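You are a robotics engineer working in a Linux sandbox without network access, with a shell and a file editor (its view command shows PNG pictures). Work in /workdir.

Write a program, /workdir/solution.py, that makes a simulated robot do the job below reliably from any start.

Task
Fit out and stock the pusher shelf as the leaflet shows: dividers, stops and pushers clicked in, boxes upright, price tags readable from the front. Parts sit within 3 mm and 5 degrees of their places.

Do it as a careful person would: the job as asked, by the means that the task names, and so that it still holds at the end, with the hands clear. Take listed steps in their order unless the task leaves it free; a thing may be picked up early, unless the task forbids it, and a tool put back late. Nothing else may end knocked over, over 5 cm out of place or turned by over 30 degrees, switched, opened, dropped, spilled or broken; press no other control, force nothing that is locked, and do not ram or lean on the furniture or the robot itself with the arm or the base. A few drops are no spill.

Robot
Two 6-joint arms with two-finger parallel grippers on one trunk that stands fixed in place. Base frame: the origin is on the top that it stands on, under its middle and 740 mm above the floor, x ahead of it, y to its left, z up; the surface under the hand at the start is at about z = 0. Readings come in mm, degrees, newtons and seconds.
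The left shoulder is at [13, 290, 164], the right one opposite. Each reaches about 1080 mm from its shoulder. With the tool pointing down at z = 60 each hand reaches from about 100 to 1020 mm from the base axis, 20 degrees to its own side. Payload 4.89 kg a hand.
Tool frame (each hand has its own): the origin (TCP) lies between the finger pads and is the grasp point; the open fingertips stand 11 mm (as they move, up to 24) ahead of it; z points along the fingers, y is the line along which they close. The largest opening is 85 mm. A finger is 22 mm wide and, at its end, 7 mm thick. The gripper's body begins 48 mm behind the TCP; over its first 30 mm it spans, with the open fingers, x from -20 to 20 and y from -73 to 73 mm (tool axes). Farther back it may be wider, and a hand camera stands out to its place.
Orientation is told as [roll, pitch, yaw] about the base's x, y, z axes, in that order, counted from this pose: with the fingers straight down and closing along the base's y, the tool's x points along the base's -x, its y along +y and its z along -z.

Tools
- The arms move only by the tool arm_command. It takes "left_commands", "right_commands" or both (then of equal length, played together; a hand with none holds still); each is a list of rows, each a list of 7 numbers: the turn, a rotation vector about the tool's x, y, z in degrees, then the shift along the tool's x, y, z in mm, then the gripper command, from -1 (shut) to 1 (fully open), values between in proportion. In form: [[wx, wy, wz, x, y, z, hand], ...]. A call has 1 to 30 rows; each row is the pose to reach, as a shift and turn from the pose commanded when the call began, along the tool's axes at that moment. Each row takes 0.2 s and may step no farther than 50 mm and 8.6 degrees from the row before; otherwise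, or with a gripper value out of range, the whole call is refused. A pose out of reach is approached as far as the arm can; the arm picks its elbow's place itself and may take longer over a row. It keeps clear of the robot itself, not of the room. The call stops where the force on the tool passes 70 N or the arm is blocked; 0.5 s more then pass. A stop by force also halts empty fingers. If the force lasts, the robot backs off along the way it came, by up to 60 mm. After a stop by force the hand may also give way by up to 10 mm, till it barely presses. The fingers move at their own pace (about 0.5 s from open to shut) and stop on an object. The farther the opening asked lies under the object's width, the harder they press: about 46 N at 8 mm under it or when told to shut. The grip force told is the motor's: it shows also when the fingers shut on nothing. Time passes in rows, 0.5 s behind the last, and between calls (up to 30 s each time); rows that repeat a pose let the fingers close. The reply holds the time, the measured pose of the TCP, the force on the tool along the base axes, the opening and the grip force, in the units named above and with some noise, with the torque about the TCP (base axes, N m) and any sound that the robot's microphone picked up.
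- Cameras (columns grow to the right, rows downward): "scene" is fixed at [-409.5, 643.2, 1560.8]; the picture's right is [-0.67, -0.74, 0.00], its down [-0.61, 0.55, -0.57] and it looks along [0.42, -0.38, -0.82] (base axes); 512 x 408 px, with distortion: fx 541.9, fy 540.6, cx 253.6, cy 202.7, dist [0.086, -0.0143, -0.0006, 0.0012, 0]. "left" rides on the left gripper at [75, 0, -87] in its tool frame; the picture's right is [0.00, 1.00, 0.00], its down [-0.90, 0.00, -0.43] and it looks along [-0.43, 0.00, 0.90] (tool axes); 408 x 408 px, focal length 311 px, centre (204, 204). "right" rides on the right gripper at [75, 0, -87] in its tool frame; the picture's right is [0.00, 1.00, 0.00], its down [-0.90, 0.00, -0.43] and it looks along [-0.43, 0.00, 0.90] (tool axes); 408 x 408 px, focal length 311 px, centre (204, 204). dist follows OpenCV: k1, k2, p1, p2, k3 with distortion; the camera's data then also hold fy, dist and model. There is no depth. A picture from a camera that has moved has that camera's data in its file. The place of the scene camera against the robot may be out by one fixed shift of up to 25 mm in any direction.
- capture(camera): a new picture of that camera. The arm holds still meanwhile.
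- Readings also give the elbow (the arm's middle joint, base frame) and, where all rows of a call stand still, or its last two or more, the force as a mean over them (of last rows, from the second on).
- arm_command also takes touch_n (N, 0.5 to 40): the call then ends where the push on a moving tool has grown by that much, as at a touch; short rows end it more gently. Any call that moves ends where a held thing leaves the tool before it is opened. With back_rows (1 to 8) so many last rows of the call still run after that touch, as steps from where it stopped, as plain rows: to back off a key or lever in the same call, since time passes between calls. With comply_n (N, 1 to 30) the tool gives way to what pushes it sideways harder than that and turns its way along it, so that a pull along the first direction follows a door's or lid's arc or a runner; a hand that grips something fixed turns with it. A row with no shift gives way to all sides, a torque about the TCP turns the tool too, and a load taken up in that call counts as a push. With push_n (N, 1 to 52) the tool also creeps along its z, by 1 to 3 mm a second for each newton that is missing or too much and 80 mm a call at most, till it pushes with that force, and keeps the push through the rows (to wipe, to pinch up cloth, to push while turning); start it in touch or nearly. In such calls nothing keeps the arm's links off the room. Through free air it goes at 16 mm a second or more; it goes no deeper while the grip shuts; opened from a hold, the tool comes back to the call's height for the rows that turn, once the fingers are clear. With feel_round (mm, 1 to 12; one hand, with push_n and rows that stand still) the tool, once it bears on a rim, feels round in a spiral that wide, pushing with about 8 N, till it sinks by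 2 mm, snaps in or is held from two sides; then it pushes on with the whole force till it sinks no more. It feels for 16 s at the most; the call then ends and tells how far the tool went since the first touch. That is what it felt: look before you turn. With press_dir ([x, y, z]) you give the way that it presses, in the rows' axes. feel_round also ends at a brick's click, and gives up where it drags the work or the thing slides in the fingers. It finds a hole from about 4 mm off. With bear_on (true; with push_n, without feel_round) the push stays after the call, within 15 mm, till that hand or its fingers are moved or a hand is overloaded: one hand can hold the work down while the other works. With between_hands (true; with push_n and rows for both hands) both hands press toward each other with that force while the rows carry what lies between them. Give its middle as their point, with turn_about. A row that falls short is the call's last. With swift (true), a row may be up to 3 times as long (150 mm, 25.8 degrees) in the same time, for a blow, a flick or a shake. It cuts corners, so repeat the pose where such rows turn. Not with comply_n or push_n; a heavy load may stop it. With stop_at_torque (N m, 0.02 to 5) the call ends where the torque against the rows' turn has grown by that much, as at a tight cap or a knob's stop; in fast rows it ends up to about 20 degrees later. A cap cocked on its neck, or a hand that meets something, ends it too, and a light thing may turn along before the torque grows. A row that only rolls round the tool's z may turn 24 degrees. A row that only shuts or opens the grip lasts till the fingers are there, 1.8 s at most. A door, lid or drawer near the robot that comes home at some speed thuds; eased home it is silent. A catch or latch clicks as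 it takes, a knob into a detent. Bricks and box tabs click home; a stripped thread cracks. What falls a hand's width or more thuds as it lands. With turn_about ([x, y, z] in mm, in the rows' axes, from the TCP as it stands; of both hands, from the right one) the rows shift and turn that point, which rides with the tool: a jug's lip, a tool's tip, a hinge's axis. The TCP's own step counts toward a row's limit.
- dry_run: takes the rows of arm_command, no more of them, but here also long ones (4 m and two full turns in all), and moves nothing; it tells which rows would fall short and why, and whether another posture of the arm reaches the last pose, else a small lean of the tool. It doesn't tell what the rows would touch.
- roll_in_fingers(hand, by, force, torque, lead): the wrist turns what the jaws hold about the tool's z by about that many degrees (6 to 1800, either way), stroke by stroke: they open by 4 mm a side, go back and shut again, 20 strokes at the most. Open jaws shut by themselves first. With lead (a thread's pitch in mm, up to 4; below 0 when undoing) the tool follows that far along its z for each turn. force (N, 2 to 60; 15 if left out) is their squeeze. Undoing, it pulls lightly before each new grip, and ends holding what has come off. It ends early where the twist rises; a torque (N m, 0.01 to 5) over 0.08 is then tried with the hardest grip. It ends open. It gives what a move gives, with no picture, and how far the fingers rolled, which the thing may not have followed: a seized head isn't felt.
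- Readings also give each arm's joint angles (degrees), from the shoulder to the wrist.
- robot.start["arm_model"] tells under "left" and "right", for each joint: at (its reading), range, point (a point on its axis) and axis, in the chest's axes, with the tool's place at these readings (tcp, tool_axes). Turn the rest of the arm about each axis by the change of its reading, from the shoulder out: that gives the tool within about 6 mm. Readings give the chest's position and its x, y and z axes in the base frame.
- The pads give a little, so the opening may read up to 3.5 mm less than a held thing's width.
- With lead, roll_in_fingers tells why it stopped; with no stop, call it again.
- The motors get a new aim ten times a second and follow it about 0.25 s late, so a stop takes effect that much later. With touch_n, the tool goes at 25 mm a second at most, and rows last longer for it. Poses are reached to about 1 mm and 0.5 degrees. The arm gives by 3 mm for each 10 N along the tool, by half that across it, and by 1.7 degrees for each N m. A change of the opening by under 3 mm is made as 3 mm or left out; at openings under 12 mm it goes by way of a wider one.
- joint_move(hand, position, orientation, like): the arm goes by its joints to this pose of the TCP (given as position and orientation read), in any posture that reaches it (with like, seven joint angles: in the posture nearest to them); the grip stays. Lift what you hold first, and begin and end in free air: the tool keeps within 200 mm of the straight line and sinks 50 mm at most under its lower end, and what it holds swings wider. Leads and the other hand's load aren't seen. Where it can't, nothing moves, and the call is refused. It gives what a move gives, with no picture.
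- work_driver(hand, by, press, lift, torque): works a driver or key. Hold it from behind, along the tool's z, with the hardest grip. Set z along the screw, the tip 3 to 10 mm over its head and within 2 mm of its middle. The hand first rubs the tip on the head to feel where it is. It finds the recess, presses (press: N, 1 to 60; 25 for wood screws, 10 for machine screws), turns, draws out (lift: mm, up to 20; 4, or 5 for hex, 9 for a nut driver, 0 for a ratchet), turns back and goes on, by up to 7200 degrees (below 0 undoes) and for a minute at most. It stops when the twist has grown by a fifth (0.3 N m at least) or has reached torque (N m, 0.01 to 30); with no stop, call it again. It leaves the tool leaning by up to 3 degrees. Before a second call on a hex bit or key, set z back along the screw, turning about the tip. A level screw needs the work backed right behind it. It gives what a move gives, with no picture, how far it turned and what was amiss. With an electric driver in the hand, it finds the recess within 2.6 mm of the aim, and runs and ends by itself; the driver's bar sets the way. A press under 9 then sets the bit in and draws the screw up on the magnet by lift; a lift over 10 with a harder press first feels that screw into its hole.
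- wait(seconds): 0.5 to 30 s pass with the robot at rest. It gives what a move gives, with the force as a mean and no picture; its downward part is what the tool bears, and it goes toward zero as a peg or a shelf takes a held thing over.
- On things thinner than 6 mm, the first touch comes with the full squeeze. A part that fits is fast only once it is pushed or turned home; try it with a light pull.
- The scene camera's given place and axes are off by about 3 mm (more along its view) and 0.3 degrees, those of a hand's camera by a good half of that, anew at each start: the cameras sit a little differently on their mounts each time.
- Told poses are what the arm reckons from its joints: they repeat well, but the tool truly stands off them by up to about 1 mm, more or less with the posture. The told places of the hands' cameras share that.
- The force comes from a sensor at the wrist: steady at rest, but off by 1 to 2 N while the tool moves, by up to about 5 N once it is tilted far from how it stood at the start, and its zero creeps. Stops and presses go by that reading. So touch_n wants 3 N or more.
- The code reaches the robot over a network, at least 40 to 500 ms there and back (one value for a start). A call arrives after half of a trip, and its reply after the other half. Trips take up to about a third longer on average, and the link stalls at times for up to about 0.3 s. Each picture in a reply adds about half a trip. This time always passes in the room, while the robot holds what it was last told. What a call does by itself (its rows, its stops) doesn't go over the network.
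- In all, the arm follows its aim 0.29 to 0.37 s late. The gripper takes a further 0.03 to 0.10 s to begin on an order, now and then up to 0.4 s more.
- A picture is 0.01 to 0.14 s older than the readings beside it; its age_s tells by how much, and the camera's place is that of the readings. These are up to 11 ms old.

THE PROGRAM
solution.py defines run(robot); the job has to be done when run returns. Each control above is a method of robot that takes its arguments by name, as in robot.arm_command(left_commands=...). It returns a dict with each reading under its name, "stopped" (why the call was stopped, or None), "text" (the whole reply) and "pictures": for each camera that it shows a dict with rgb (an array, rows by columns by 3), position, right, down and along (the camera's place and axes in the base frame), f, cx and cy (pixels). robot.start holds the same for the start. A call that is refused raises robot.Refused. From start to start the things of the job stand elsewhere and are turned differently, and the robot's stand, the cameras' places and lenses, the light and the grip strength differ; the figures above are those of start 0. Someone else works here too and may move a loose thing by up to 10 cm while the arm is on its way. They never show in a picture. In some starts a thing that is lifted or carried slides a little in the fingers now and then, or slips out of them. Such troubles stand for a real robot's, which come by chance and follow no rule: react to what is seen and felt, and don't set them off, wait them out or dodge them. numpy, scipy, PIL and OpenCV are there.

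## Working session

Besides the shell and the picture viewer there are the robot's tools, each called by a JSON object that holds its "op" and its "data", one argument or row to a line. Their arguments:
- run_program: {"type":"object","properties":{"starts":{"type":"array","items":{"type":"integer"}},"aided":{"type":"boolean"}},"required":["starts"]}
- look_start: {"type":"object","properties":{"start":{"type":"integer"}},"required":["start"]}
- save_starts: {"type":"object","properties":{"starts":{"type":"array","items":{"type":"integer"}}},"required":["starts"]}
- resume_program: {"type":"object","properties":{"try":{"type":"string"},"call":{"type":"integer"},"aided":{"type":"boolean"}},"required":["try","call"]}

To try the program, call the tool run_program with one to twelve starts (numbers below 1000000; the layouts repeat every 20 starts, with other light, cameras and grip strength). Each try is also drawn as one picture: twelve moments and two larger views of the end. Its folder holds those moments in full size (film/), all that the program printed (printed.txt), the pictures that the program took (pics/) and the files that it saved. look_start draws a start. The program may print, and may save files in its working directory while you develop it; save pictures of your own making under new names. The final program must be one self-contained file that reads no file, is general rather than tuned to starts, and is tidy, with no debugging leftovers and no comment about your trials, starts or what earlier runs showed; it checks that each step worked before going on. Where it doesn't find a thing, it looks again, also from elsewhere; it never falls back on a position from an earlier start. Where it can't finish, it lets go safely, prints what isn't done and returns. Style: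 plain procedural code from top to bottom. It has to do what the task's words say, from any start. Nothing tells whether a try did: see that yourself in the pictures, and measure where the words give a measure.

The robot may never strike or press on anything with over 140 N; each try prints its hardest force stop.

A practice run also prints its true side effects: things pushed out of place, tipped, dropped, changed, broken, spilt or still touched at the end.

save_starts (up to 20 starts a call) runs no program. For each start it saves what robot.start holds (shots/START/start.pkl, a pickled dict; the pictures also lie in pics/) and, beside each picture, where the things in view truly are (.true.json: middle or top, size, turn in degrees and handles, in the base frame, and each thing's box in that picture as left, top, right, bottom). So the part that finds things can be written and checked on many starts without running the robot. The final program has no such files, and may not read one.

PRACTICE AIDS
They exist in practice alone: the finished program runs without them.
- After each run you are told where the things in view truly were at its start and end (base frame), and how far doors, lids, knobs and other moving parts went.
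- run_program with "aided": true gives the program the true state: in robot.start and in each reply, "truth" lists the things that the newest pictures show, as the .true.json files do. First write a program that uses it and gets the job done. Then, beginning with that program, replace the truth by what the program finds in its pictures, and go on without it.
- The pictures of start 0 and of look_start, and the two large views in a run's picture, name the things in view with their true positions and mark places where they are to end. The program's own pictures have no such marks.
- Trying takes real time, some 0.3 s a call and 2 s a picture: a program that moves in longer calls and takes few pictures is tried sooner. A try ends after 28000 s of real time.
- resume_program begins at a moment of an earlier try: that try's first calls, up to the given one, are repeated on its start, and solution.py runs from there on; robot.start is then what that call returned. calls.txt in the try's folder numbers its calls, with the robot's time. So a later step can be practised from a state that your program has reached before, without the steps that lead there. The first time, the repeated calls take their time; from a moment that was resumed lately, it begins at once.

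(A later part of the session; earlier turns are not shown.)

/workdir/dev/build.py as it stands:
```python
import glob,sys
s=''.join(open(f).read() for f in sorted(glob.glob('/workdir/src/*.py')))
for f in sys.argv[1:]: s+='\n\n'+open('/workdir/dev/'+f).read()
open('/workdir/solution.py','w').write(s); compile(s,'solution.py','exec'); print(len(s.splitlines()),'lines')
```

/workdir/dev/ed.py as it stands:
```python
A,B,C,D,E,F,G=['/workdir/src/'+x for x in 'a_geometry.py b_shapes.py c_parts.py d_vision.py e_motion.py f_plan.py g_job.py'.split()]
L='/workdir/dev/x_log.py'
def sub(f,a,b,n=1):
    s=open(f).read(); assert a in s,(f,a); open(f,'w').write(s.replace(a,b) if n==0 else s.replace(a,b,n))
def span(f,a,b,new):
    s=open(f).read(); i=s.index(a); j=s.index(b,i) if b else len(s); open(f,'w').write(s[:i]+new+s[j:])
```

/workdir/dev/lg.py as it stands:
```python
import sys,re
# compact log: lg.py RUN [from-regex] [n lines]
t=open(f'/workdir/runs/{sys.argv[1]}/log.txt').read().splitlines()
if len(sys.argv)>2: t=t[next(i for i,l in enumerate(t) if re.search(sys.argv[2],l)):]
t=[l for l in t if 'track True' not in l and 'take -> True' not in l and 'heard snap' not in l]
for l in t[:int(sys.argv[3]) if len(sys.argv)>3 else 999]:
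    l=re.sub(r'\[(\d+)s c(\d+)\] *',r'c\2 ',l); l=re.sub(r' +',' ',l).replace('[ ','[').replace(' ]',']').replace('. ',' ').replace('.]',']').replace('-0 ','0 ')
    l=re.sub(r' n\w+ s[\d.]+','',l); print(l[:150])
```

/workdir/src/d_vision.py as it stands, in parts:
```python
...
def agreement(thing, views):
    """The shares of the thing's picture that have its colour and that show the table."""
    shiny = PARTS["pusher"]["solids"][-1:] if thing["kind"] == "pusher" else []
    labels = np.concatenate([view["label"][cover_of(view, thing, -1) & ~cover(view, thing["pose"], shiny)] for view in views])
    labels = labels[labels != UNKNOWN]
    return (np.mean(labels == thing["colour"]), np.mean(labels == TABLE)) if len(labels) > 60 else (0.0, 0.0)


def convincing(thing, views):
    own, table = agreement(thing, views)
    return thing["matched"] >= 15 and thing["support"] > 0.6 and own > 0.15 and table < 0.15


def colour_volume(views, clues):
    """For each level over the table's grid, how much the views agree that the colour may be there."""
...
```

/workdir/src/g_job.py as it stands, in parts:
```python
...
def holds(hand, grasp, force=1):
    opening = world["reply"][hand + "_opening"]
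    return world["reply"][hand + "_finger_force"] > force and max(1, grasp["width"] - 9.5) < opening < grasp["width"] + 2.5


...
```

View /workdir/view/a.png

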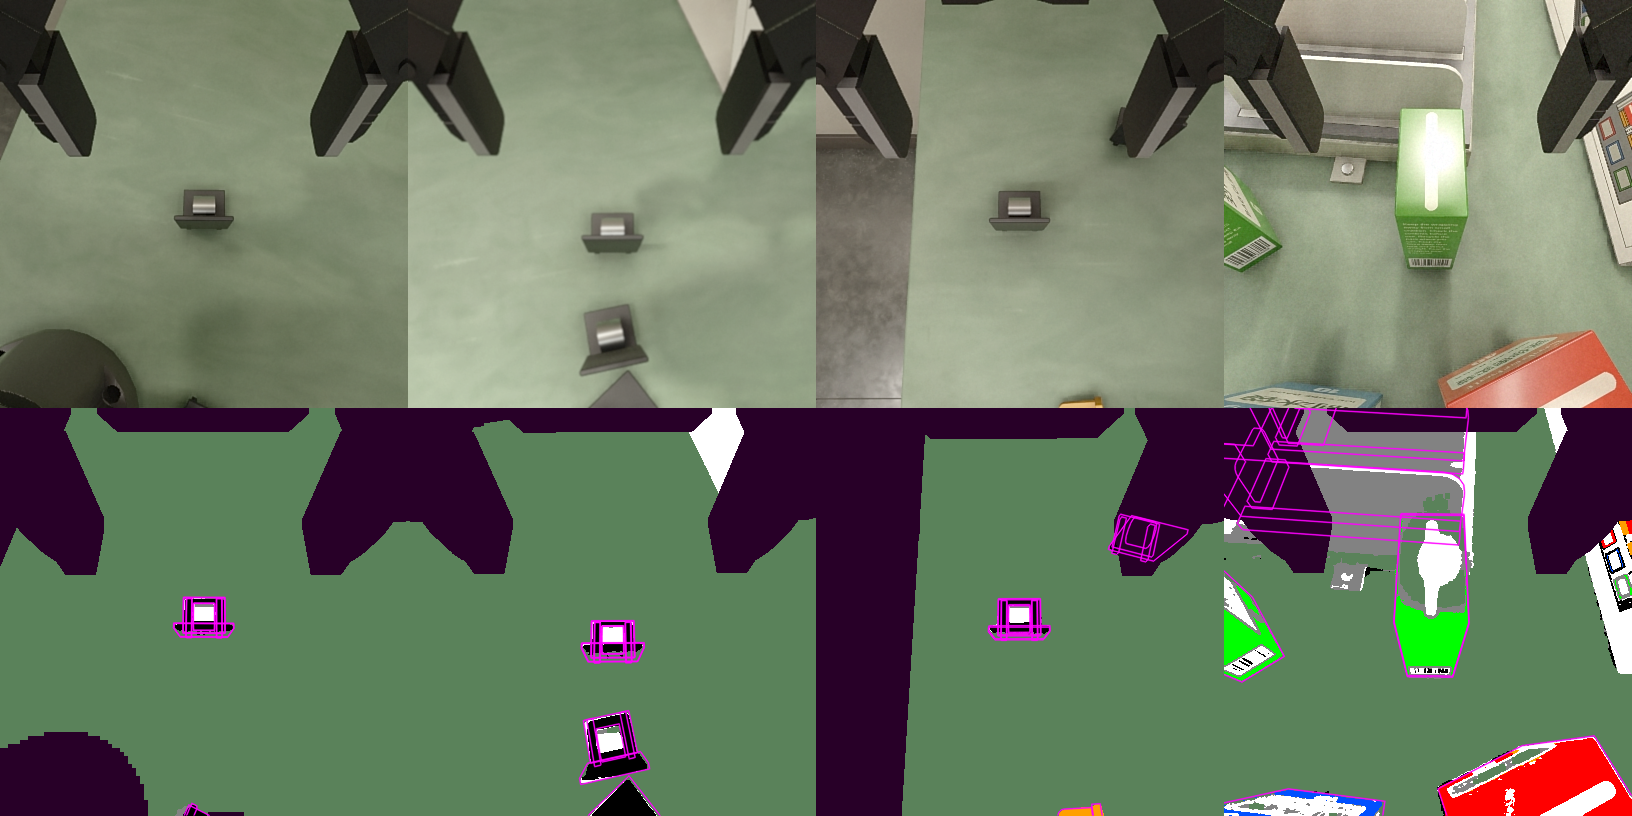

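```bash
cd /workdir && export OMP_NUM_THREADS=1 OPENBLAS_NUM_THREADS=1 && cat > /tmp/e.py <<'EOF'
exec(open('/workdir/dev/ed.py').read())
sub(D,'''def convincing(thing, views):
    own, table = agreement(thing, views)
    return thing["matched"] >= 15 and thing["support"] > 0.6 and own > 0.15 and table < 0.15
''','''def convincing(thing, views):
    """Whether the fit holds. Glare can look like the table, so more of that passes where the whole outline matches."""
    own, table = agreement(thing, views)
    sharp = thing["matched"] >= 40 and thing["support"] > 0.85 and own > 0.3
    return thing["matched"] >= 15 and thing["support"] > 0.6 and own > 0.15 and table < (0.45 if sharp else 0.15)
''')
EOF
python3 /tmp/e.py; python3 dev/build.py x_log.py; grep -n "click False" -B6 runs/015_start3/log.txt | cut -c1-170
```

```text
1865 lines
60-[277s c201]     track True blue tag (201.9,-271.0,8.0) yaw 115.4 tilt 0 n101 s0.80
61-[286s c207]   take -> True 30.0 47.5
62-[286s c208]     grip [ 0.8  0.  -0.4] [-1.5 -0.   0.1] 25 0.66 17 TRUE [2. 1. 0.] yaw -1 tilt 0/0
63-[290s c211]     grip [0.2 1.3 0.5] [-1.2  0.   0.1] 25 0.68 18 TRUE [-0.  1.  0.] yaw -0 tilt 0/0
64-[294s c214]     lower 4.7 [-0.3, -1.7, -0.1]
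65-      stopped: stopped in row 10 (right hand): it sank and bears again, or is held from two sides; the commanded pose is now the measured one
66:[304s c216]     click False [ 0.3 -1.9 -0.2] [0.7 0.1 0.3] [-3.3, -0.6, 11.5]
--
70-[316s c224]     track True green tag (117.4,-244.3,8.0) yaw 9.4 tilt 0 n62 s0.97
71-[317s c226]     track True green tag (117.8,-244.5,8.0) yaw 9.5 tilt 0 n121 s0.95
72-[326s c232]   take -> True 30.0 52.9
73-[326s c233]     grip [ 0.2 -0.1 -0.8] [ 1.6 -0.   0.1] 25 0.66 20 TRUE [-1.  2. -1.] yaw -1 tilt 0/0
74-[328s c236]     grip [ 0.3  0.4 -0.7] [1.6 0.1 0.1] 25 0.66 21 TRUE [-1.  1.  0.] yaw 0 tilt 0/0
75-[332s c239]     lower 3.9 [-0.7, -0.3, -0.8]
76:[335s c240]     click False [ 0.5 -0.2  0.5] [-0.1 -0.1  0.1] [-0.1, -5.9, 12.3]
```

{"op": "run_program", "data": {
  "starts": [5,13,16,19],
  "aided": true
}}

```text
start 5: the program ran to its end; ended at 1064 s after 647 calls; force stops 0; side effects: none; picture: runs/021_start5/film.png
truly, at the start (base frame, mm): mini zip bag box middle [325.0, -287.0, 45.0], turned -92.0 degrees; mini zip bag box middle [408.0, -279.0, 45.0], turned -75.0 degrees; red price tag middle [179.0, -386.0, 8.0], turned 169.0 degrees; ice cube bag box middle [286.0, -432.0, 45.0], turned 24.0 degrees; ice cube bag box middle [437.0, -411.0, 45.0], turned -88.0 degrees; blue price tag middle [193.0, -168.0, 8.0], turned -99.0 degrees; bag clip box middle [300.0, -209.0, 45.0], turned -63.0 degrees; bag clip box middle [367.0, -196.0, 45.0], turned -98.0 degrees; shelf divider middle [135.0, 203.0, 27.0], turned -6.0 degrees; shelf divider middle [221.0, 199.0, 27.0], turned -29.0 degrees; shelf divider middle [330.0, 261.0, 27.0], turned -8.0 degrees; shelf divider middle [403.0, 251.0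, 27.0], turned 12.0 degrees; front stop middle [220.0, 448.0, 6.0], turned -172.0 degrees; lane pusher middle [223.0, 355.0, 18.0], turned -165.0 degrees; front stop middle [376.0, 383.0, 18.0], turned -24.0 degrees; lane pusher middle [316.0, 383.0, 33.0], turned -93.0 degrees
truly, at the end (base frame, mm): mini zip bag box middle [329.0, 74.0, 73.0], turned -90.0 degrees; mini zip bag box middle [296.0, 74.0, 73.0], turned -90.0 degrees; red price tag middle [233.0, 74.0, 30.0], turned -90.0 degrees; ice cube bag box middle [329.0, 2.0, 73.0], turned 90.0 degrees; ice cube bag box middle [296.0, 2.0, 73.0], turned -90.0 degrees; blue price tag middle [232.0, 2.0, 30.0], turned -89.0 degrees; bag clip box middle [330.0, -70.0, 73.0], turned -90.0 degrees; bag clip box middle [296.0, -70.0, 73.0], turned -90.0 degrees; green price tag middle [232.0, -70.0, 30.0], turned -90.0 degrees; shelf divider middle [349.0, 110.0, 49.0], turned -90.0 degrees; shelf divider middle [349.0, 38.0, 49.0], turned -90.0 degrees; shelf divider middle [349.0, -106.0, 49.0], turned -90.0 degrees; shelf divider middle [349.0, -34.0, 49.0], turned 90.0 degrees; front stop middle [277.0, -70.0, 40.0], turned 90.0 degrees; lane pusher middle [370.0, -70.0, 55.0], turned -90.0 degrees; front stop middle [277.0, 74.0, 40.0], turned -90.0 degrees

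start 13: the program ran to its end; ended at 919 s after 521 calls; force stops 0; side effects: none; picture: runs/021_start13/film.png
truly, at the start (base frame, mm): mini zip bag box middle [154.0, -169.0, 45.0], turned -130.0 degrees; mini zip bag box middle [395.0, -250.0, 45.0], turned -78.0 degrees; red price tag middle [140.0, -264.0, 8.0], turned -98.0 degrees; ice cube bag box middle [298.0, -291.0, 45.0], turned -104.0 degrees; ice cube bag box middle [362.0, -371.0, 45.0], turned 53.0 degrees; blue price tag middle [141.0, -48.0, 8.0], turned -81.0 degrees; bag clip box middle [307.0, -199.0, 45.0], turned -99.0 degrees; bag clip box middle [391.0, -141.0, 45.0], turned -89.0 degrees; green price tag middle [249.0, -150.0, 8.0], turned -110.0 degrees; shelf divider middle [99.0, 182.0, 27.0], turned -33.0 degrees; shelf divider middle [222.0, 269.0, 27.0], turned -36.0 degrees; shelf divider middle [324.0, 301.0, 27.0], turned -4.0 degrees; shelf divider middle [416.0, 280.0, 27.0], turned -3.0 degrees; front stop middle [176.0, 523.0, 18.0], turned 13.0 degrees; lane pusher middle [299.0, 437.0, 33.0], turned -90.0 degrees; front stop middle [517.0, 378.0, 18.0], turned -24.0 degrees
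truly, at the end (base frame, mm): mini zip bag box middle [295.0, 124.0, 73.0], turned -90.0 degrees; mini zip bag box middle [330.0, 124.0, 73.0], turned -90.0 degrees; red price tag middle [232.0, 124.0, 30.0], turned -90.0 degrees; ice cube bag box middle [329.0, 51.0, 73.0], turned -90.0 degrees; ice cube bag box middle [296.0, 53.0, 73.0], turned 90.0 degrees; blue price tag middle [231.0, 52.0, 30.0], turned -90.0 degrees; bag clip box middle [296.0, -19.0, 73.0], turned -90.0 degrees; bag clip box middle [330.0, -21.0, 73.0], turned -90.0 degrees; green price tag middle [232.0, -21.0, 30.0], turned -90.0 degrees; shelf divider middle [349.0, 88.0, 49.0], turned -90.0 degrees; shelf divider middle [349.0, 160.0, 49.0], turned -90.0 degrees; shelf divider middle [349.0, -56.0, 49.0], turned -90.0 degrees; shelf divider middle [349.0, 16.0, 49.0], turned -90.0 degrees; front stop middle [277.0, 52.0, 40.0], turned 90.0 degrees; lane pusher middle [370.0, -20.0, 55.0], turned -90.0 degrees; front stop middle [277.0, -20.0, 40.0], turned 90.0 degrees

start 16: the program ran to its end; ended at 803 s after 395 calls; force stops 0; side effects: none; picture: runs/021_start16/film.png
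truly, at the start (base frame, mm): mini zip bag box middle [311.0, -246.0, 45.0], turned 175.0 degrees; mini zip bag box middle [455.0, -157.0, 45.0], turned -121.0 degrees; red price tag middle [121.0, -201.0, 8.0], turned 11.0 degrees; ice cube bag box middle [309.0, -324.0, 45.0], turned -113.0 degrees; ice cube bag box middle [457.0, -333.0, 45.0], turned -92.0 degrees; blue price tag middle [207.0, -154.0, 8.0], turned -111.0 degrees; bag clip box middle [308.0, -181.0, 45.0], turned -97.0 degrees; bag clip box middle [389.0, -123.0, 45.0], turned -105.0 degrees; green price tag middle [231.0, -293.0, 8.0], turned -77.0 degrees; shelf divider middle [204.0, 225.0, 27.0], turned -25.0 degrees; shelf divider middle [271.0, 288.0, 27.0], turned 0.0 degrees; shelf divider middle [330.0, 304.0, 27.0], turned 5.0 degrees; shelf divider middle [383.0, 280.0, 27.0], turned 9.0 degrees; front stop middle [139.0, 510.0, 18.0], turned -5.0 degrees; lane pusher middle [209.0, 379.0, 18.0], turned -7.0 degrees; front stop middle [234.0, 465.0, 6.0], turned 123.0 degrees
truly, at the end (base frame, mm): mini zip bag box middle [311.0, -246.0, 45.0], turned 175.0 degrees; mini zip bag box middle [455.0, -157.0, 45.0], turned -121.0 degrees; red price tag middle [233.0, 124.0, 30.0], turned -90.0 degrees; ice cube bag box middle [309.0, -324.0, 45.0], turned -113.0 degrees; ice cube bag box middle [457.0, -333.0, 45.0], turned -92.0 degrees; blue price tag middle [232.0, 52.0, 30.0], turned -90.0 degrees; bag clip box middle [308.0, -181.0, 45.0], turned -97.0 degrees; bag clip box middle [389.0, -123.0, 45.0], turned -105.0 degrees; green price tag middle [232.0, -21.0, 30.0], turned -90.0 degrees; shelf divider middle [349.0, 88.0, 49.0], turned -90.0 degrees; shelf divider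 middle [349.0, 160.0, 49.0], turned -90.0 degrees; shelf divider middle [349.0, -56.0, 49.0], turned 90.0 degrees; shelf divider middle [349.0, 16.0, 49.0], turned 90.0 degrees; front stop middle [139.0, 510.0, 18.0], turned -5.0 degrees; lane pusher middle [351.0, 510.0, 33.0], turned -90.0 degrees; front stop middle [277.0, 52.0, 40.0], turned 90.0 degrees
Stopped: no hand can get at a orange stop
Not done: the orange stop -46 mm back and -72 mm left of the shelf's middle.
Not done: the blue box -27 mm back and +0 mm left of the shelf's middle.
Not done: the red box -27 mm back and +72 mm left of the shelf's middle.
Not done: the green box -27 mm back and -72 mm left of the shelf's middle.
Not done: the blue box +6 mm back and +0 mm left of the shelf's middle.
Not done: the red box +6 mm back and +72 mm left of the shelf's middle.
Not done: the green box +6 mm back and -72 mm left of the shelf's middle.
Not done: the black pusher +47 mm back and +72 mm left of the shelf's middle.
Not done: the black pusher +47 mm back and +0 mm left of the shelf's middle.
Not done: the black pusher +47 mm back and -72 mm left of the shelf's middle.

start 19: the program ran to its end; ended at 1015 s after 523 calls; force stops 0; side effects: none; picture: runs/021_start19/film.png
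truly, at the start (base frame, mm): mini zip bag box middle [287.0, -332.0, 45.0], turned -75.0 degrees; mini zip bag box middle [403.0, -348.0, 45.0], turned -97.0 degrees; red price tag middle [347.0, -345.0, 8.0], turned -89.0 degrees; ice cube bag box middle [283.0, -456.0, 45.0], turned -55.0 degrees; ice cube bag box middle [421.0, -450.0, 45.0], turned 65.0 degrees; blue price tag middle [111.0, -163.0, 8.0], turned -84.0 degrees; bag clip box middle [312.0, -244.0, 45.0], turned -69.0 degrees; bag clip box middle [411.0, -260.0, 45.0], turned -82.0 degrees; shelf divider middle [123.0, 89.0, 27.0], turned -9.0 degrees; shelf divider middle [240.0, 200.0, 5.0], turned 6.0 degrees; shelf divider middle [334.0, 213.0, 5.0], turned 13.0 degrees; shelf divider middle [456.0, 203.0, 27.0], turned -13.0 degrees; lane pusher middle [92.0, 298.0, 33.0], turned -99.0 degrees; front stop middle [387.0, 438.0, 18.0], turned 2.0 degrees; lane pusher middle [268.0, 345.0, 33.0], turned -75.0 degrees; front stop middle [309.0, 413.0, 18.0], turned 39.0 degrees
truly, at the end (base frame, mm): mini zip bag box middle [296.0, 24.0, 73.0], turned -90.0 degrees; mini zip bag box middle [329.0, 25.0, 73.0], turned -90.0 degrees; red price tag middle [232.0, 24.0, 30.0], turned -90.0 degrees; ice cube bag box middle [296.0, -49.0, 73.0], turned -90.0 degrees; ice cube bag box middle [330.0, -47.0, 73.0], turned 90.0 degrees; blue price tag middle [232.0, -48.0, 30.0], turned -90.0 degrees; bag clip box middle [295.0, -119.0, 73.0], turned -90.0 degrees; bag clip box middle [329.0, -120.0, 73.0], turned -90.0 degrees; green price tag middle [232.0, -120.0, 30.0], turned -90.0 degrees; shelf divider middle [349.0, -156.0, 49.0], turned -90.0 degrees; shelf divider middle [349.0, 60.0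, 49.0], turned 90.0 degrees; shelf divider middle [349.0, -12.0, 49.0], turned 90.0 degrees; shelf divider middle [349.0, -84.0, 49.0], turned -90.0 degrees; front stop middle [277.0, -120.0, 40.0], turned 90.0 degrees; lane pusher middle [370.0, -120.0, 55.0], turned -90.0 degrees; front stop middle [277.0, 24.0, 40.0], turned 90.0 degrees
```

```bash
cd /workdir; python3 dev/lg.py 021_start16 "FILL stop"; tail -25 runs/021_start16/moves.txt | cut -c1-260
```

```text
c217 FILL stop orange (-46, 72.0, -6.0) real 697
c222 take left>shelf orange stop (365.1,488.1,18.0) yaw -85.1 tilt 0 w4.2 open16.2 tilt 0->0 tip[0 0 10] way1 cost 1.1
c237 lower 3.8 [-0.2, -0.9, 0.0]
c238 click True [0.3 -0.7 -0] [-0.2 -0.1 0] [-10.1, 4.1, 46.4]
c240 FILL stop orange (-46, 0.0, -6.0) real 790
c243 take left>table orange stop (138.3,509.2,18.0) yaw 84.9 tilt 0 w46 open58 tilt 45->45 tip[-0.7 0 9.3] way2 cost 8.1
c246 take -> False 85.3 0.0
c271 take left>table black pusher (303.7,429.3,33.0) yaw 1.3 tilt 0 w18 open30 tilt 8->8 tip[1.7 0 19.5] way1 cost 2.9
c280 put_on_table [350 320 0]
c285 lower 0.1 [0.8, -0.3, 0.1]
c303 take left>table orange stop (233.3,464.5,5.6) yaw 33.3 tilt 101 w46 open58 tilt 19->19 tip[1 0 9.9] way1 cost 11.9
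c312 put_on_table [332 510 9]
c317 lower 0.1 [0.2, -0.2, -0.2]
c328 take left>hand orange stop (350.0,510.0,5.6) yaw -0.0 tilt 101 w46 open58 tilt 4->52 tip[4.3 0 11.2] way1 cost 2.7
c344 has_slid False [0 0 0] [0 0 0] 0 0.0 False 2 TRUE [0 1 0] yaw 0 tilt 52/52
c352 hand_over True
c357 lower 1.6 [0.2, 0.4, 0.9]
c358 click True [-0.1 -0.3 0.6] [-0.1 0.1 0.3] [-8.8, -11.2, 48.9]
c360 FILL stop orange (-46, -72.0, -6.0) real 1293
c371 take left>table black pusher (208.4,378.6,18.0) yaw 82.9 tilt 90 w18 open30 tilt 52->38 tip[-4.3 0 21.4] way1 cost 8.4
c380 put_on_table [350 510 0]
c385 lower -0.3 [0.3, 1.2, 1.7]
c395 END real 1416 cpu 126
371 758.9 left 2 [-0.75, -6.09, -14.43, 24.13, -24.45, 53.53, 1.0] {} -> [208.1, 371.8, 184.0] [0.0, -52.7, 83.1] F [-0.2, -0.4, 1.9] T [-0.28, -0.06, -0.02] o 84.7 0.0 None 
372 capture 
373 761.6 left 4 [0.08, 0.1, 0.06, 92.64, 0.24, 70.59, 1.0] {} -> [207.7, 371.6, 67.7] [-0.2, -52.6, 83.2] F [-0.7, -0.6, 1.8] T [-0.25, -0.12, -0.06] o 85.3 0.1 None 
374 capture 
375 764.0 left 1 [0.0, 0.0, -0.0, 0.0, 0.0, 0.0, -0.29] {} -> [207.7, 371.6, 67.6] [-0.1, -52.5, 83.1] F [-0.6, -0.6, 1.9] T [-0.26, -0.09, -0.03] o 29.9 0.0 None 
376 765.3 left 1 [0.13, 0.03, 0.17, -0.28, 0.1, 0.76, -0.29] {} -> [207.6, 371.6, 67.6] [-0.1, -52.5, 82.5] F [-0.3, -0.5, 1.8] T [-0.25, -0.07, -0.02] o 29.9 0.1 None 
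377 768.0 left 4 [-0.16, -0.0, -0.09, 30.62, 0.03, 23.98, -0.29] {'touch_n': 7} -> [207.3, 372.7, 28.2] [-0.1, -52.6, 82.5] F [-0.4, -0.1, 2.0] T [-0.31, -0.07, -0.03] o 29.9 0.2 None 
378 769.5 left 1 [-0.0, -0.0, 0.0, -0.0, 0.0, 0.0, -0.81] {} -> [207.4, 372.6, 28.3] [-0.2, -52.5, 83.1] F [-0.2, -0.4, 2.2] T [-0.28, -0.09, -0.02] o 18.0 45.6 None 
379 771.0 left 2 [-0.0, -0.0, 0.0, -12.7, -0.02, -9.73, -0.81] {} -> [207.2, 372.4, 43.9] [-0.1, -52.5, 83.1] F [-0.9, -0.2, 1.6] T [-0.29, -0.11, -0.11] o 18.0 45.3 None 
380 773.1 left 5 [-0.04, 0.01, 0.06, -110.06, -0.55, -85.62, -0.81] {} -> [207.8, 371.8, 183.0] [-0.1, -52.5, 83.0] F [-0.8, -0.1, 1.3] T [-0.25, -0.1, -0.11] o 18.0 44.7 None 
381 dry_run every row is in reach
382 778.5 left 18 [11.87, 72.43, 89.76, -105.07, -134.33, 117.0, -0.81] {} -> [361.9, 510.5, 194.9] [0.0, 37.8, 0.1] F [0.6, 0.3, -1.8] T [-0.09, 0.21, 0.07] o 18.0 44.9 None 
383 780.5 left 4 [-0.03, -0.2, 0.04, -75.48, 0.07, 99.28, -0.81] {} -> [360.6, 510.4, 69.8] [-0.4, 37.5, -0.5] F [0.9, 0.7, -0.9] T [-0.1, 0.17, 0.11] o 18.0 44.8 None 
384 782.4 left 3 [-0.05, -0.05, -0.19, -12.46, 0.17, 16.48, -0.81] {'touch_n': 4} -> [360.7, 510.4, 49.0] [0.3, 37.4, 0.0] F [0.7, 0.2, -1.4] T [-0.06, 0.21, 0.08] o 18.0 45.3 None 
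385 784.5 left 5 [0.15, 0.0, 0.0, -6.09, 0.1, 8.26, -0.81] {'touch_n': 4} -> [360.7, 510.5, 40.2] [0.1, 37.5, -0.2] F [0.3, 1.2, 1.7] T [-0.23, 0.2, 0.15] o 18.0 44.6 None 
386 786.0 left 1 [-0.0, 0.0, 0.0, 0.0, -0.0, 0.0, -0.34] {} -> [360.8, 510.7, 38.9] [0.1, 37.5, 0.3] F [0.2, 1.1, -1.2] T [-0.17, 0.12, 0.17] o 27.5 0.1 None 
387 788.3 left 6 [0.01, -0.07, 0.08, 94.95, 0.23, -124.08, -0.34] {} -> [360.3, 511.3, 195.3] [0.1, 37.4, 0.3] F [0.8, 0.2, -1.8] T [-0.07, 0.25, 0.04] o 27.5 0.1 None 
388 dry_run left hand would fall short: row 6, 7 (row 6: the arm would meet the robot's body; short by 7.0 mm and 0.0 degrees; another posture of the arm reaches the last pose)
389 dry_run left hand would fall short: row 6, 7 (row 6: the arm would meet the robot's body; short by 7.0 mm and 0.0 degrees; another posture of the arm reaches the last pose)
390 dry_run left hand would fall short: row 6, 7 (row 6: the arm would meet the robot's body; short by 7.0 mm and 0.0 degrees; another posture of the arm reaches the last pose)
391 dry_run left hand would fall short: row 6, 7 (row 6: the arm would meet the robot's body; short by 3.0 mm and 0.0 degrees; another posture of the arm reaches the last pose)
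392 dry_run left hand would fall short: row 6, 7 (row 6: the arm would meet the robot's body; short by 3.0 mm and 0.0 degrees; another posture of the arm reaches the last pose)
393 dry_run left hand would fall short: row 6, 7 (row 6: the arm would meet the robot's body; short by 3.0 mm and 0.0 degrees; another posture of the arm reaches the last pose)
394 dry_run every row is in reach
395 802.9 left 15 [-14.68, -35.44, 43.49, 523.2, -266.43, -168.23, 1.0] {} -> [45.6, 246.5, 646.4] [-0.2, -0.3, -45.3] F [0.7, 0.3, -0.2] T [-0.04, 0.12, -0.02] o 85.3 0.0 None 
```

```bash
cd /workdir && for s in 5 13 19; do echo == $s; python3 dev/lg.py 021_start$s | grep -v -E "FILL|lower|click True|sits True|take (left|right)>shelf"; done
```

```text
== 5
c77 survey 19 [4, 7, 6] [323.25 2.51 28] 0.05 [323.5 1.8 28]
 stopped: stopped in row 10 (left hand): it sank and bears again, or is held from two sides; the commanded pose is now the measured one
c157 take -> False 85.2 0.0
c163 take left>table red tag (179.1,-386.1,8.0) yaw -101.5 tilt 0 w30 open42 tilt 23->23 tip[0 -0.4 10.1] way1 cost 9.3
c172 put_on_table [370 260 0]
c197 click False [-0.4 -0.2 0.3] [0.1 -0.1 0] [-5.0, 0.1, 9.4]
c283 take left>table black pusher (223.7,355.5,18.0) yaw -75.2 tilt 90 w38 open50 tilt 23->23 tip[-3.2 0 11.8] way1 cost 10.1
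c292 put_on_table [413 260 18]
c315 take left>table black pusher (316.7,382.8,33.0) yaw -2.5 tilt 0 w18 open30 tilt 8->8 tip[1.1 0 15.1] way1 cost 3.5
c324 put_on_table [530 280 0]
c350 take left>table orange stop (284.2,452.9,5.6) yaw 0.5 tilt 101 w46 open58 tilt 11->11 tip[2.5 0 10] way1 cost 11.0
c359 put_on_table [342 430 9]
c368 take left>hand orange stop (360.0,430.0,5.6) yaw -0.0 tilt 101 w46 open58 tilt 4->49 tip[4.5 0 10.6] way1 cost 2.8
c383 has_slid False [-1.2 0 -1.5] [0 -0.3 0] 12 0.86 False 2 TRUE [134 160 -169] yaw -60 tilt 0/48
c391 hand_over True
c401 take right>hand orange stop (220.5,448.2,5.6) yaw 97.9 tilt 101 w46 open58 tilt 26->64 tip[0.8 0 10.6] way1 cost 8.2
c416 has_slid False [0 0 0] [0 0 -0] 0 0.0 False 3 TRUE [-1 0 -0] yaw 0 tilt 64/64
c424 hand_over True
 stopped: stopped in row 10 (left hand): it sank and bears again, or is held from two sides; the commanded pose is now the measured one
c601 take right>table black pusher (380.0,260.0,18.0) yaw -0.0 tilt 90 w18 open30 tilt 30->60 tip[-6.1 0 23.5] way1 cost 7.3
c610 put_on_table [340 -300 0]
c647 END real 2158 cpu 170
== 13
c77 survey 19 [4, 7, 6] [322.6 51.33 28] 0.05 [322.4 50.6 28]
c262 take left>hand orange stop (317.9,540.0,5.6) yaw -105.8 tilt 101 w46 open58 tilt 4->52 tip[4.3 0 11.2] way1 cost 2.7
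c278 has_slid False [1.1 0 -3.7] [0 -0.2 0] 21 0.6 False 2 TRUE [0 0 -0] yaw 0 tilt 52/52
c286 hand_over True
 stopped: stopped in row 10 (right hand): it sank and bears again, or is held from two sides; the commanded pose is now the measured one
c439 take left>table black pusher (416.2,437.7,18.0) yaw -176.9 tilt 90 w18 open30 tilt 30->60 tip[-6.1 0 23.5] way1 cost 5.1
c448 put_on_table [370 390 0]
c477 take left>hand black pusher (233.9,427.7,18.0) yaw -81.4 tilt 90 w38 open50 tilt 45->60 tip[4.2 0 9.8] way1 cost 6.5
c493 has_slid False [-0.4 0 0.2] [0 -0.5 0] 115 0.99 True 3 TRUE [0 0 -1] yaw 0 tilt 75/75
c502 hand_over True
 stopped: stopped in row 10 (right hand): it sank and bears again, or is held from two sides; the commanded pose is now the measured one
c521 END real 1784 cpu 111
== 19
c77 survey 19 [4, 7, 6] [323.29 -47.68 28] 0.03 [323.1 -48.2 28]
c117 take left>hand white divider (334.6,213.4,5.2) yaw -76.8 tilt 98 w7 open19 tilt 8->45 tip[-55 -3.5 3.5] way1 cost 4.7
c134 has_slid False [0.2 -0.6 -0] [0 0 0.1] 95 0.98 True 2 TRUE [0 -1 -0] yaw 0 tilt 44/45
c143 hand_over True
c155 take left>hand white divider (240.8,200.0,5.2) yaw -84.1 tilt 98 w7 open19 tilt 8->45 tip[55 -3.5 3.5] way1 cost 5.2
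c171 has_slid False [1.4 -0.5 -0] [0 0 -0] 110 0.7 True 3 TRUE [1 -1 1] yaw 0 tilt 43/45
c180 hand_over True
 stopped: stopped in row 10 (right hand): it sank and bears again, or is held from two sides; the commanded pose is now the measured one
 stopped: stopped in row 10 (left hand): it sank and bears again, or is held from two sides; the commanded pose is now the measured one
c476 take left>table black pusher (92.6,298.7,33.0) yaw -9.2 tilt 0 w3.5 open15.5 tilt 38->38 tip[-16.2 6.1 47.1] way1 cost 4.5
c485 put_on_table [340 300 0]
 stopped: stopped in row 10 (left hand): it sank and bears again, or is held from two sides; the commanded pose is now the measured one
c523 END real 1922 cpu 86
```

```bash
cd /workdir && sed -n '241,275p' runs/021_start16/moves.txt | cut -c1-250; sed -n '360,371p' runs/021_start16/moves.txt | cut -c1-250; echo; sed -n '150,163p' runs/021_start5/moves.txt | cut -c1-250
```

```text
241 dry_run every row is in reach
242 494.4 left 21 [53.56, 6.88, -145.21, 417.05, -90.56, -2.8, 1.0] {} -> [186.8, 540.5, 179.0] [-4.9, 39.0, 61.7] F [1.2, 0.5, -1.2] T [-0.07, 0.21, -0.07] o 85.3 0.1 None 
243 496.1 left 3 [10.8, 5.08, -17.41, -7.25, 51.03, -11.17, 1.0] {} -> [145.8, 573.7, 179.5] [-0.1, 45.3, 84.8] F [0.6, 0.3, -0.4] T [0.06, 0.1, -0.05] o 85.3 0.0 None 
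244 capture 
245 498.8 left 5 [-0.02, -0.15, -0.03, -50.42, 1.79, 120.33, 1.0] {} -> [140.3, 528.8, 82.9] [0.3, 44.9, 85.0] F [1.0, 0.7, -0.1] T [0.02, 0.17, -0.1] o 85.3 0.1 None 
246 500.2 left 3 [0.0, 0.0, -0.0, 15.31, -1.65, -86.14, 1.0] {} -> [140.7, 528.7, 105.0] [0.3, 44.7, 85.0] F [1.2, 0.6, -1.2] T [-0.08, 0.19, -0.12] o 85.3 0.0 None 
247 dry_run left hand would fall short: row 3, 4 (row 3: the arm would meet the robot's body; short by 3.0 mm and 0.0 degrees; another posture of the arm reaches the last pose)
248 dry_run left hand would fall short: row 3, 4 (row 3: the arm would meet the robot's body; short by 3.0 mm and 0.0 degrees; another posture of the arm reaches the last pose)
249 dry_run left hand would fall short: row 3, 4 (row 3: the arm would meet the robot's body; short by 3.0 mm and 0.0 degrees; another posture of the arm reaches the last pose)
250 dry_run left hand would fall short: row 4 (row 4: the arm would meet the robot's body; short by 60.0 mm and 0.0 degrees; another posture of the arm reaches the last pose)
251 dry_run left hand would fall short: row 4 (row 4: the arm would meet the robot's body; short by 60.0 mm and 0.0 degrees; another posture of the arm reaches the last pose)
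252 dry_run left hand would fall short: row 4 (row 4: the arm would meet the robot's body; short by 60.0 mm and 0.0 degrees; another posture of the arm reaches the last pose)
253 dry_run every row is in reach
254 518.5 left 21 [-49.68, -25.58, 111.17, 563.1, 9.35, -148.27, 1.0] {} -> [105.0, 236.3, 607.0] [0.2, 3.0, -35.0] F [0.7, 0.0, 0.1] T [0.03, 0.1, -0.02] o 85.3 0.1 None 
255 520.1 left 2 [0.07, -3.17, 9.93, 54.32, -26.45, -37.11, 1.0] {} -> [47.2, 244.2, 647.3] [0.1, -0.1, -45.1] F [0.6, -0.4, 0.2] T [0.05, 0.04, -0.01] o 85.3 0.0 None 
256 dry_run right hand would fall short: row 9, 10 (row 9: the arm would meet the robot's body; short by 12.0 mm and 3.0 degrees; no clear posture reaches the last pose from here; it does with the tool turned by 
257 dry_run right hand would fall short: row 9, 10 (row 9: the arm would meet the robot's body; short by 19.0 mm and 5.0 degrees; no clear posture reaches the last pose from here; it does with the tool turned by 
258 dry_run right hand would fall short: row 9, 10 (row 9: the arm would meet the robot's body; short by 14.0 mm and 3.0 degrees; no clear posture reaches the last pose from here; it does with the tool turned by 
259 dry_run right hand would fall short: row 6, 7, 8 (row 6: the arm would meet the robot's body; short by 45.0 mm and 1.0 degrees; no clear posture reaches the last pose from here; it does with the tool turned b
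260 dry_run right hand would fall short: row 6, 7, 8 (row 6: the arm would meet the robot's body; short by 54.0 mm and 1.0 degrees; no clear posture reaches the last pose from here; it does with the tool turned b
261 dry_run left hand would fall short: row 9 (row 9: the arm would meet the robot's body; short by 34.0 mm and 0.0 degrees; no clear posture reaches the last pose from here; it does with the tool turned by [-10.
262 dry_run left hand would fall short: row 9 (row 9: the arm would meet the robot's body; short by 34.0 mm and 0.0 degrees; no clear posture reaches the last pose from here; it does with the tool turned by [-10.
263 dry_run left hand would fall short: row 9 (row 9: the arm would meet the robot's body; short by 34.0 mm and 0.0 degrees; no clear posture reaches the last pose from here; it does with the tool turned by [-10.
264 dry_run left hand would fall short: row 7 (row 7: the arm would meet the robot's body; short by 29.0 mm and 0.0 degrees; no clear posture reaches the last pose from here; it does with the tool turned by [1.0,
265 dry_run left hand would fall short: row 7 (row 7: the arm would meet the robot's body; short by 29.0 mm and 0.0 degrees; no clear posture reaches the last pose from here; it does with the tool turned by [1.0,
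266 dry_run left hand would fall short: row 7 (row 7: the arm would meet the robot's body; short by 29.0 mm and 0.0 degrees; no clear posture reaches the last pose from here; it does with the tool turned by [1.0,
267 dry_run right hand would fall short: row 10 (row 10: the arm would meet the robot's body; short by 29.0 mm and 0.0 degrees; no clear posture reaches the last pose from here; it does with the tool turned by [-
268 dry_run right hand would fall short: row 10 (row 10: the arm would meet the robot's body; short by 29.0 mm and 0.0 degrees; no clear posture reaches the last pose from here; it does with the tool turned by [-
269 dry_run right hand would fall short: row 10 (row 10: the arm would meet the robot's body; short by 29.0 mm and 0.0 degrees; no clear posture reaches the last pose from here; it does with the tool turned by [-
270 dry_run every row is in reach
271 541.5 left 15 [3.06, 7.15, -46.27, -52.42, 316.06, 448.6, 1.0] {} -> [307.8, 430.7, 199.4] [-0.1, 7.4, 1.3] F [0.4, -0.3, -0.2] T [0.04, 0.05, 0.0] o 85.3 0.1 None 
272 capture 
273 544.2 left 4 [-0.05, 0.05, 0.01, -15.56, -0.22, 115.56, 1.0] {} -> [308.8, 430.9, 82.8] [-0.1, 7.4, 1.3] F [0.5, -0.3, 0.1] T [0.03, 0.04, -0.02] o 85.3 0.0 None 
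274 capture 
275 546.6 left 1 [-0.0, 0.0, 0.0, 0.0, 0.0, 0.0, -0.29] {} -> [308.8, 430.9, 82.9] [0.0, 7.4, 1.3] F [0.4, -0.4, 0.0] T [0.05, 0.04, -0.02] o 29.6 0.1 None 
360 737.1 right 5 [-0.1, 0.12, 0.28, 0.0, -0.28, -132.43, -0.67] {} -> [276.7, 49.8, 171.0] [0.2, 0.7, -90.2] F [-0.2, 0.5, 0.0] T [-0.05, -0.04, -0.01] o 13.9 0.0 None 
361 dry_run every row is in reach
362 744.8 right 18 [0.92, -0.1, -135.21, -288.4, -226.46, -480.03, -0.67] {} -> [48.3, -241.8, 648.2] [0.0, 0.0, 45.0] F [0.0, 0.6, -0.1] T [-0.08, -0.02, 0.0] o 13.9 0.2 None 
363 dry_run left hand would fall short: row 10, 11 (row 10: the arm would meet the robot's body; short by 9.0 mm and 0.0 degrees; another posture of the arm reaches the last pose)
364 dry_run left hand would fall short: row 10, 11 (row 10: the arm would meet the robot's body; short by 9.0 mm and 0.0 degrees; another posture of the arm reaches the last pose)
365 dry_run left hand would fall short: row 10, 11 (row 10: the arm would meet the robot's body; short by 9.0 mm and 0.0 degrees; another posture of the arm reaches the last pose)
366 dry_run left hand would fall short: row 10, 11 (row 10: the arm would meet the robot's body; short by 6.0 mm and 0.0 degrees; another posture of the arm reaches the last pose)
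367 dry_run left hand would fall short: row 10, 11 (row 10: the arm would meet the robot's body; short by 6.0 mm and 0.0 degrees; another posture of the arm reaches the last pose)
368 dry_run left hand would fall short: row 10, 11 (row 10: the arm would meet the robot's body; short by 6.0 mm and 0.0 degrees; another posture of the arm reaches the last pose)
369 dry_run every row is in reach
370 757.4 left 21 [-51.59, -17.27, -106.32, -19.22, 177.94, 405.43, 1.0] {} -> [188.0, 355.3, 242.2] [14.5, -44.6, 62.5] F [-0.4, -0.2, 1.4] T [-0.21, -0.07, -0.05] o 84.7 0.0 None 
371 758.9 left 2 [-0.75, -6.09, -14.43, 24.13, -24.45, 53.53, 1.0] {} -> [208.1, 371.8, 184.0] [0.0, -52.7, 83.1] F [-0.2, -0.4, 1.9] T [-0.28, -0.06, -0.02] o 84.7 0.0 None 

150 243.9 left 10 [0.0, 0.0, -0.0, 0.0, -0.0, -0.0, -1.0] {'push_n': 48, 'press_dir': [-0.13052619222005146, -1.3552527156068805e-20, 0.9914448613738104]} -> [348.3, 110.4, 70.8] [0.0, 7.7, -179.9] F [-10.6, 7.1, 48.5] T [0.14, 0.22, 0.01] o 2.9 42.7
151 245.9 left 1 [0.0, 0.0, -0.0, 0.0, 0.0, 0.0, -0.69] {} -> [348.3, 110.5, 70.8] [-0.1, 7.7, -179.9] F [-0.6, -0.1, -0.2] T [0.0, -0.08, -0.01] o 12.7 0.1 None 
152 247.7 left 5 [-0.06, -0.2, 0.04, 17.81, -0.16, -131.7, -0.69] {} -> [348.9, 111.4, 186.9] [0.0, 7.2, -179.9] F [-0.8, -0.1, -0.9] T [-0.02, -0.12, -0.01] o 12.7 0.1 None 
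153 dry_run every row is in reach
154 252.5 left 12 [0.03, -14.65, 11.67, -166.78, 496.94, -22.74, 1.0] {} -> [180.7, -385.4, 187.8] [-0.2, -7.7, 168.4] F [0.4, 0.2, -0.2] T [-0.03, 0.07, 0.03] o 85.2 0.1 None 
155 capture 
156 254.3 left 4 [-0.1, 0.1, -0.03, 15.73, 0.34, 114.8, 1.0] {} -> [181.1, -385.8, 84.0] [0.1, -7.4, 168.3] F [-0.2, 0.3, 0.0] T [-0.03, -0.04, 0.02] o 85.2 0.0 None 
157 255.6 left 2 [0.0, -0.0, -0.0, -8.84, 0.12, -68.03, 1.0] {} -> [181.1, -385.6, 153.2] [0.2, -7.3, 168.3] F [-0.1, 0.0, -0.6] T [0.01, 0.0, 0.0] o 85.2 0.0 None 
158 dry_run left hand would fall short: row 3 (row 3: the arm would meet the robot's body; short by 51.0 mm and 0.0 degrees; no clear posture reaches the last pose from here; it does with the tool turned by [-29.
159 dry_run left hand would fall short: row 3 (row 3: the arm would meet the robot's body; short by 51.0 mm and 0.0 degrees; no clear posture reaches the last pose from here; it does with the tool turned by [-29.
160 dry_run left hand would fall short: row 3 (row 3: the arm would meet the robot's body; short by 51.0 mm and 0.0 degrees; no clear posture reaches the last pose from here; it does with the tool turned by [-29.
161 dry_run every row is in reach
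162 262.8 left 21 [11.87, -5.57, -125.55, -5.43, 0.26, -77.83, 1.0] {} -> [186.8, -387.0, 230.6] [-14.9, 10.7, -67.0] F [0.7, 0.5, -0.1] T [-0.07, 0.12, 0.04] o 85.2 0.0 None 
163 265.3 left 9 [2.26, 3.95, -54.15, -8.8, 11.95, 41.1, 1.0] {} -> [187.4, -387.2, 187.4] [0.1, 22.4, -11.5] F [0.7, 0.4, -0.4] T [-0.07, 0.13, 0.07] o 85.2 0.1 None 
```

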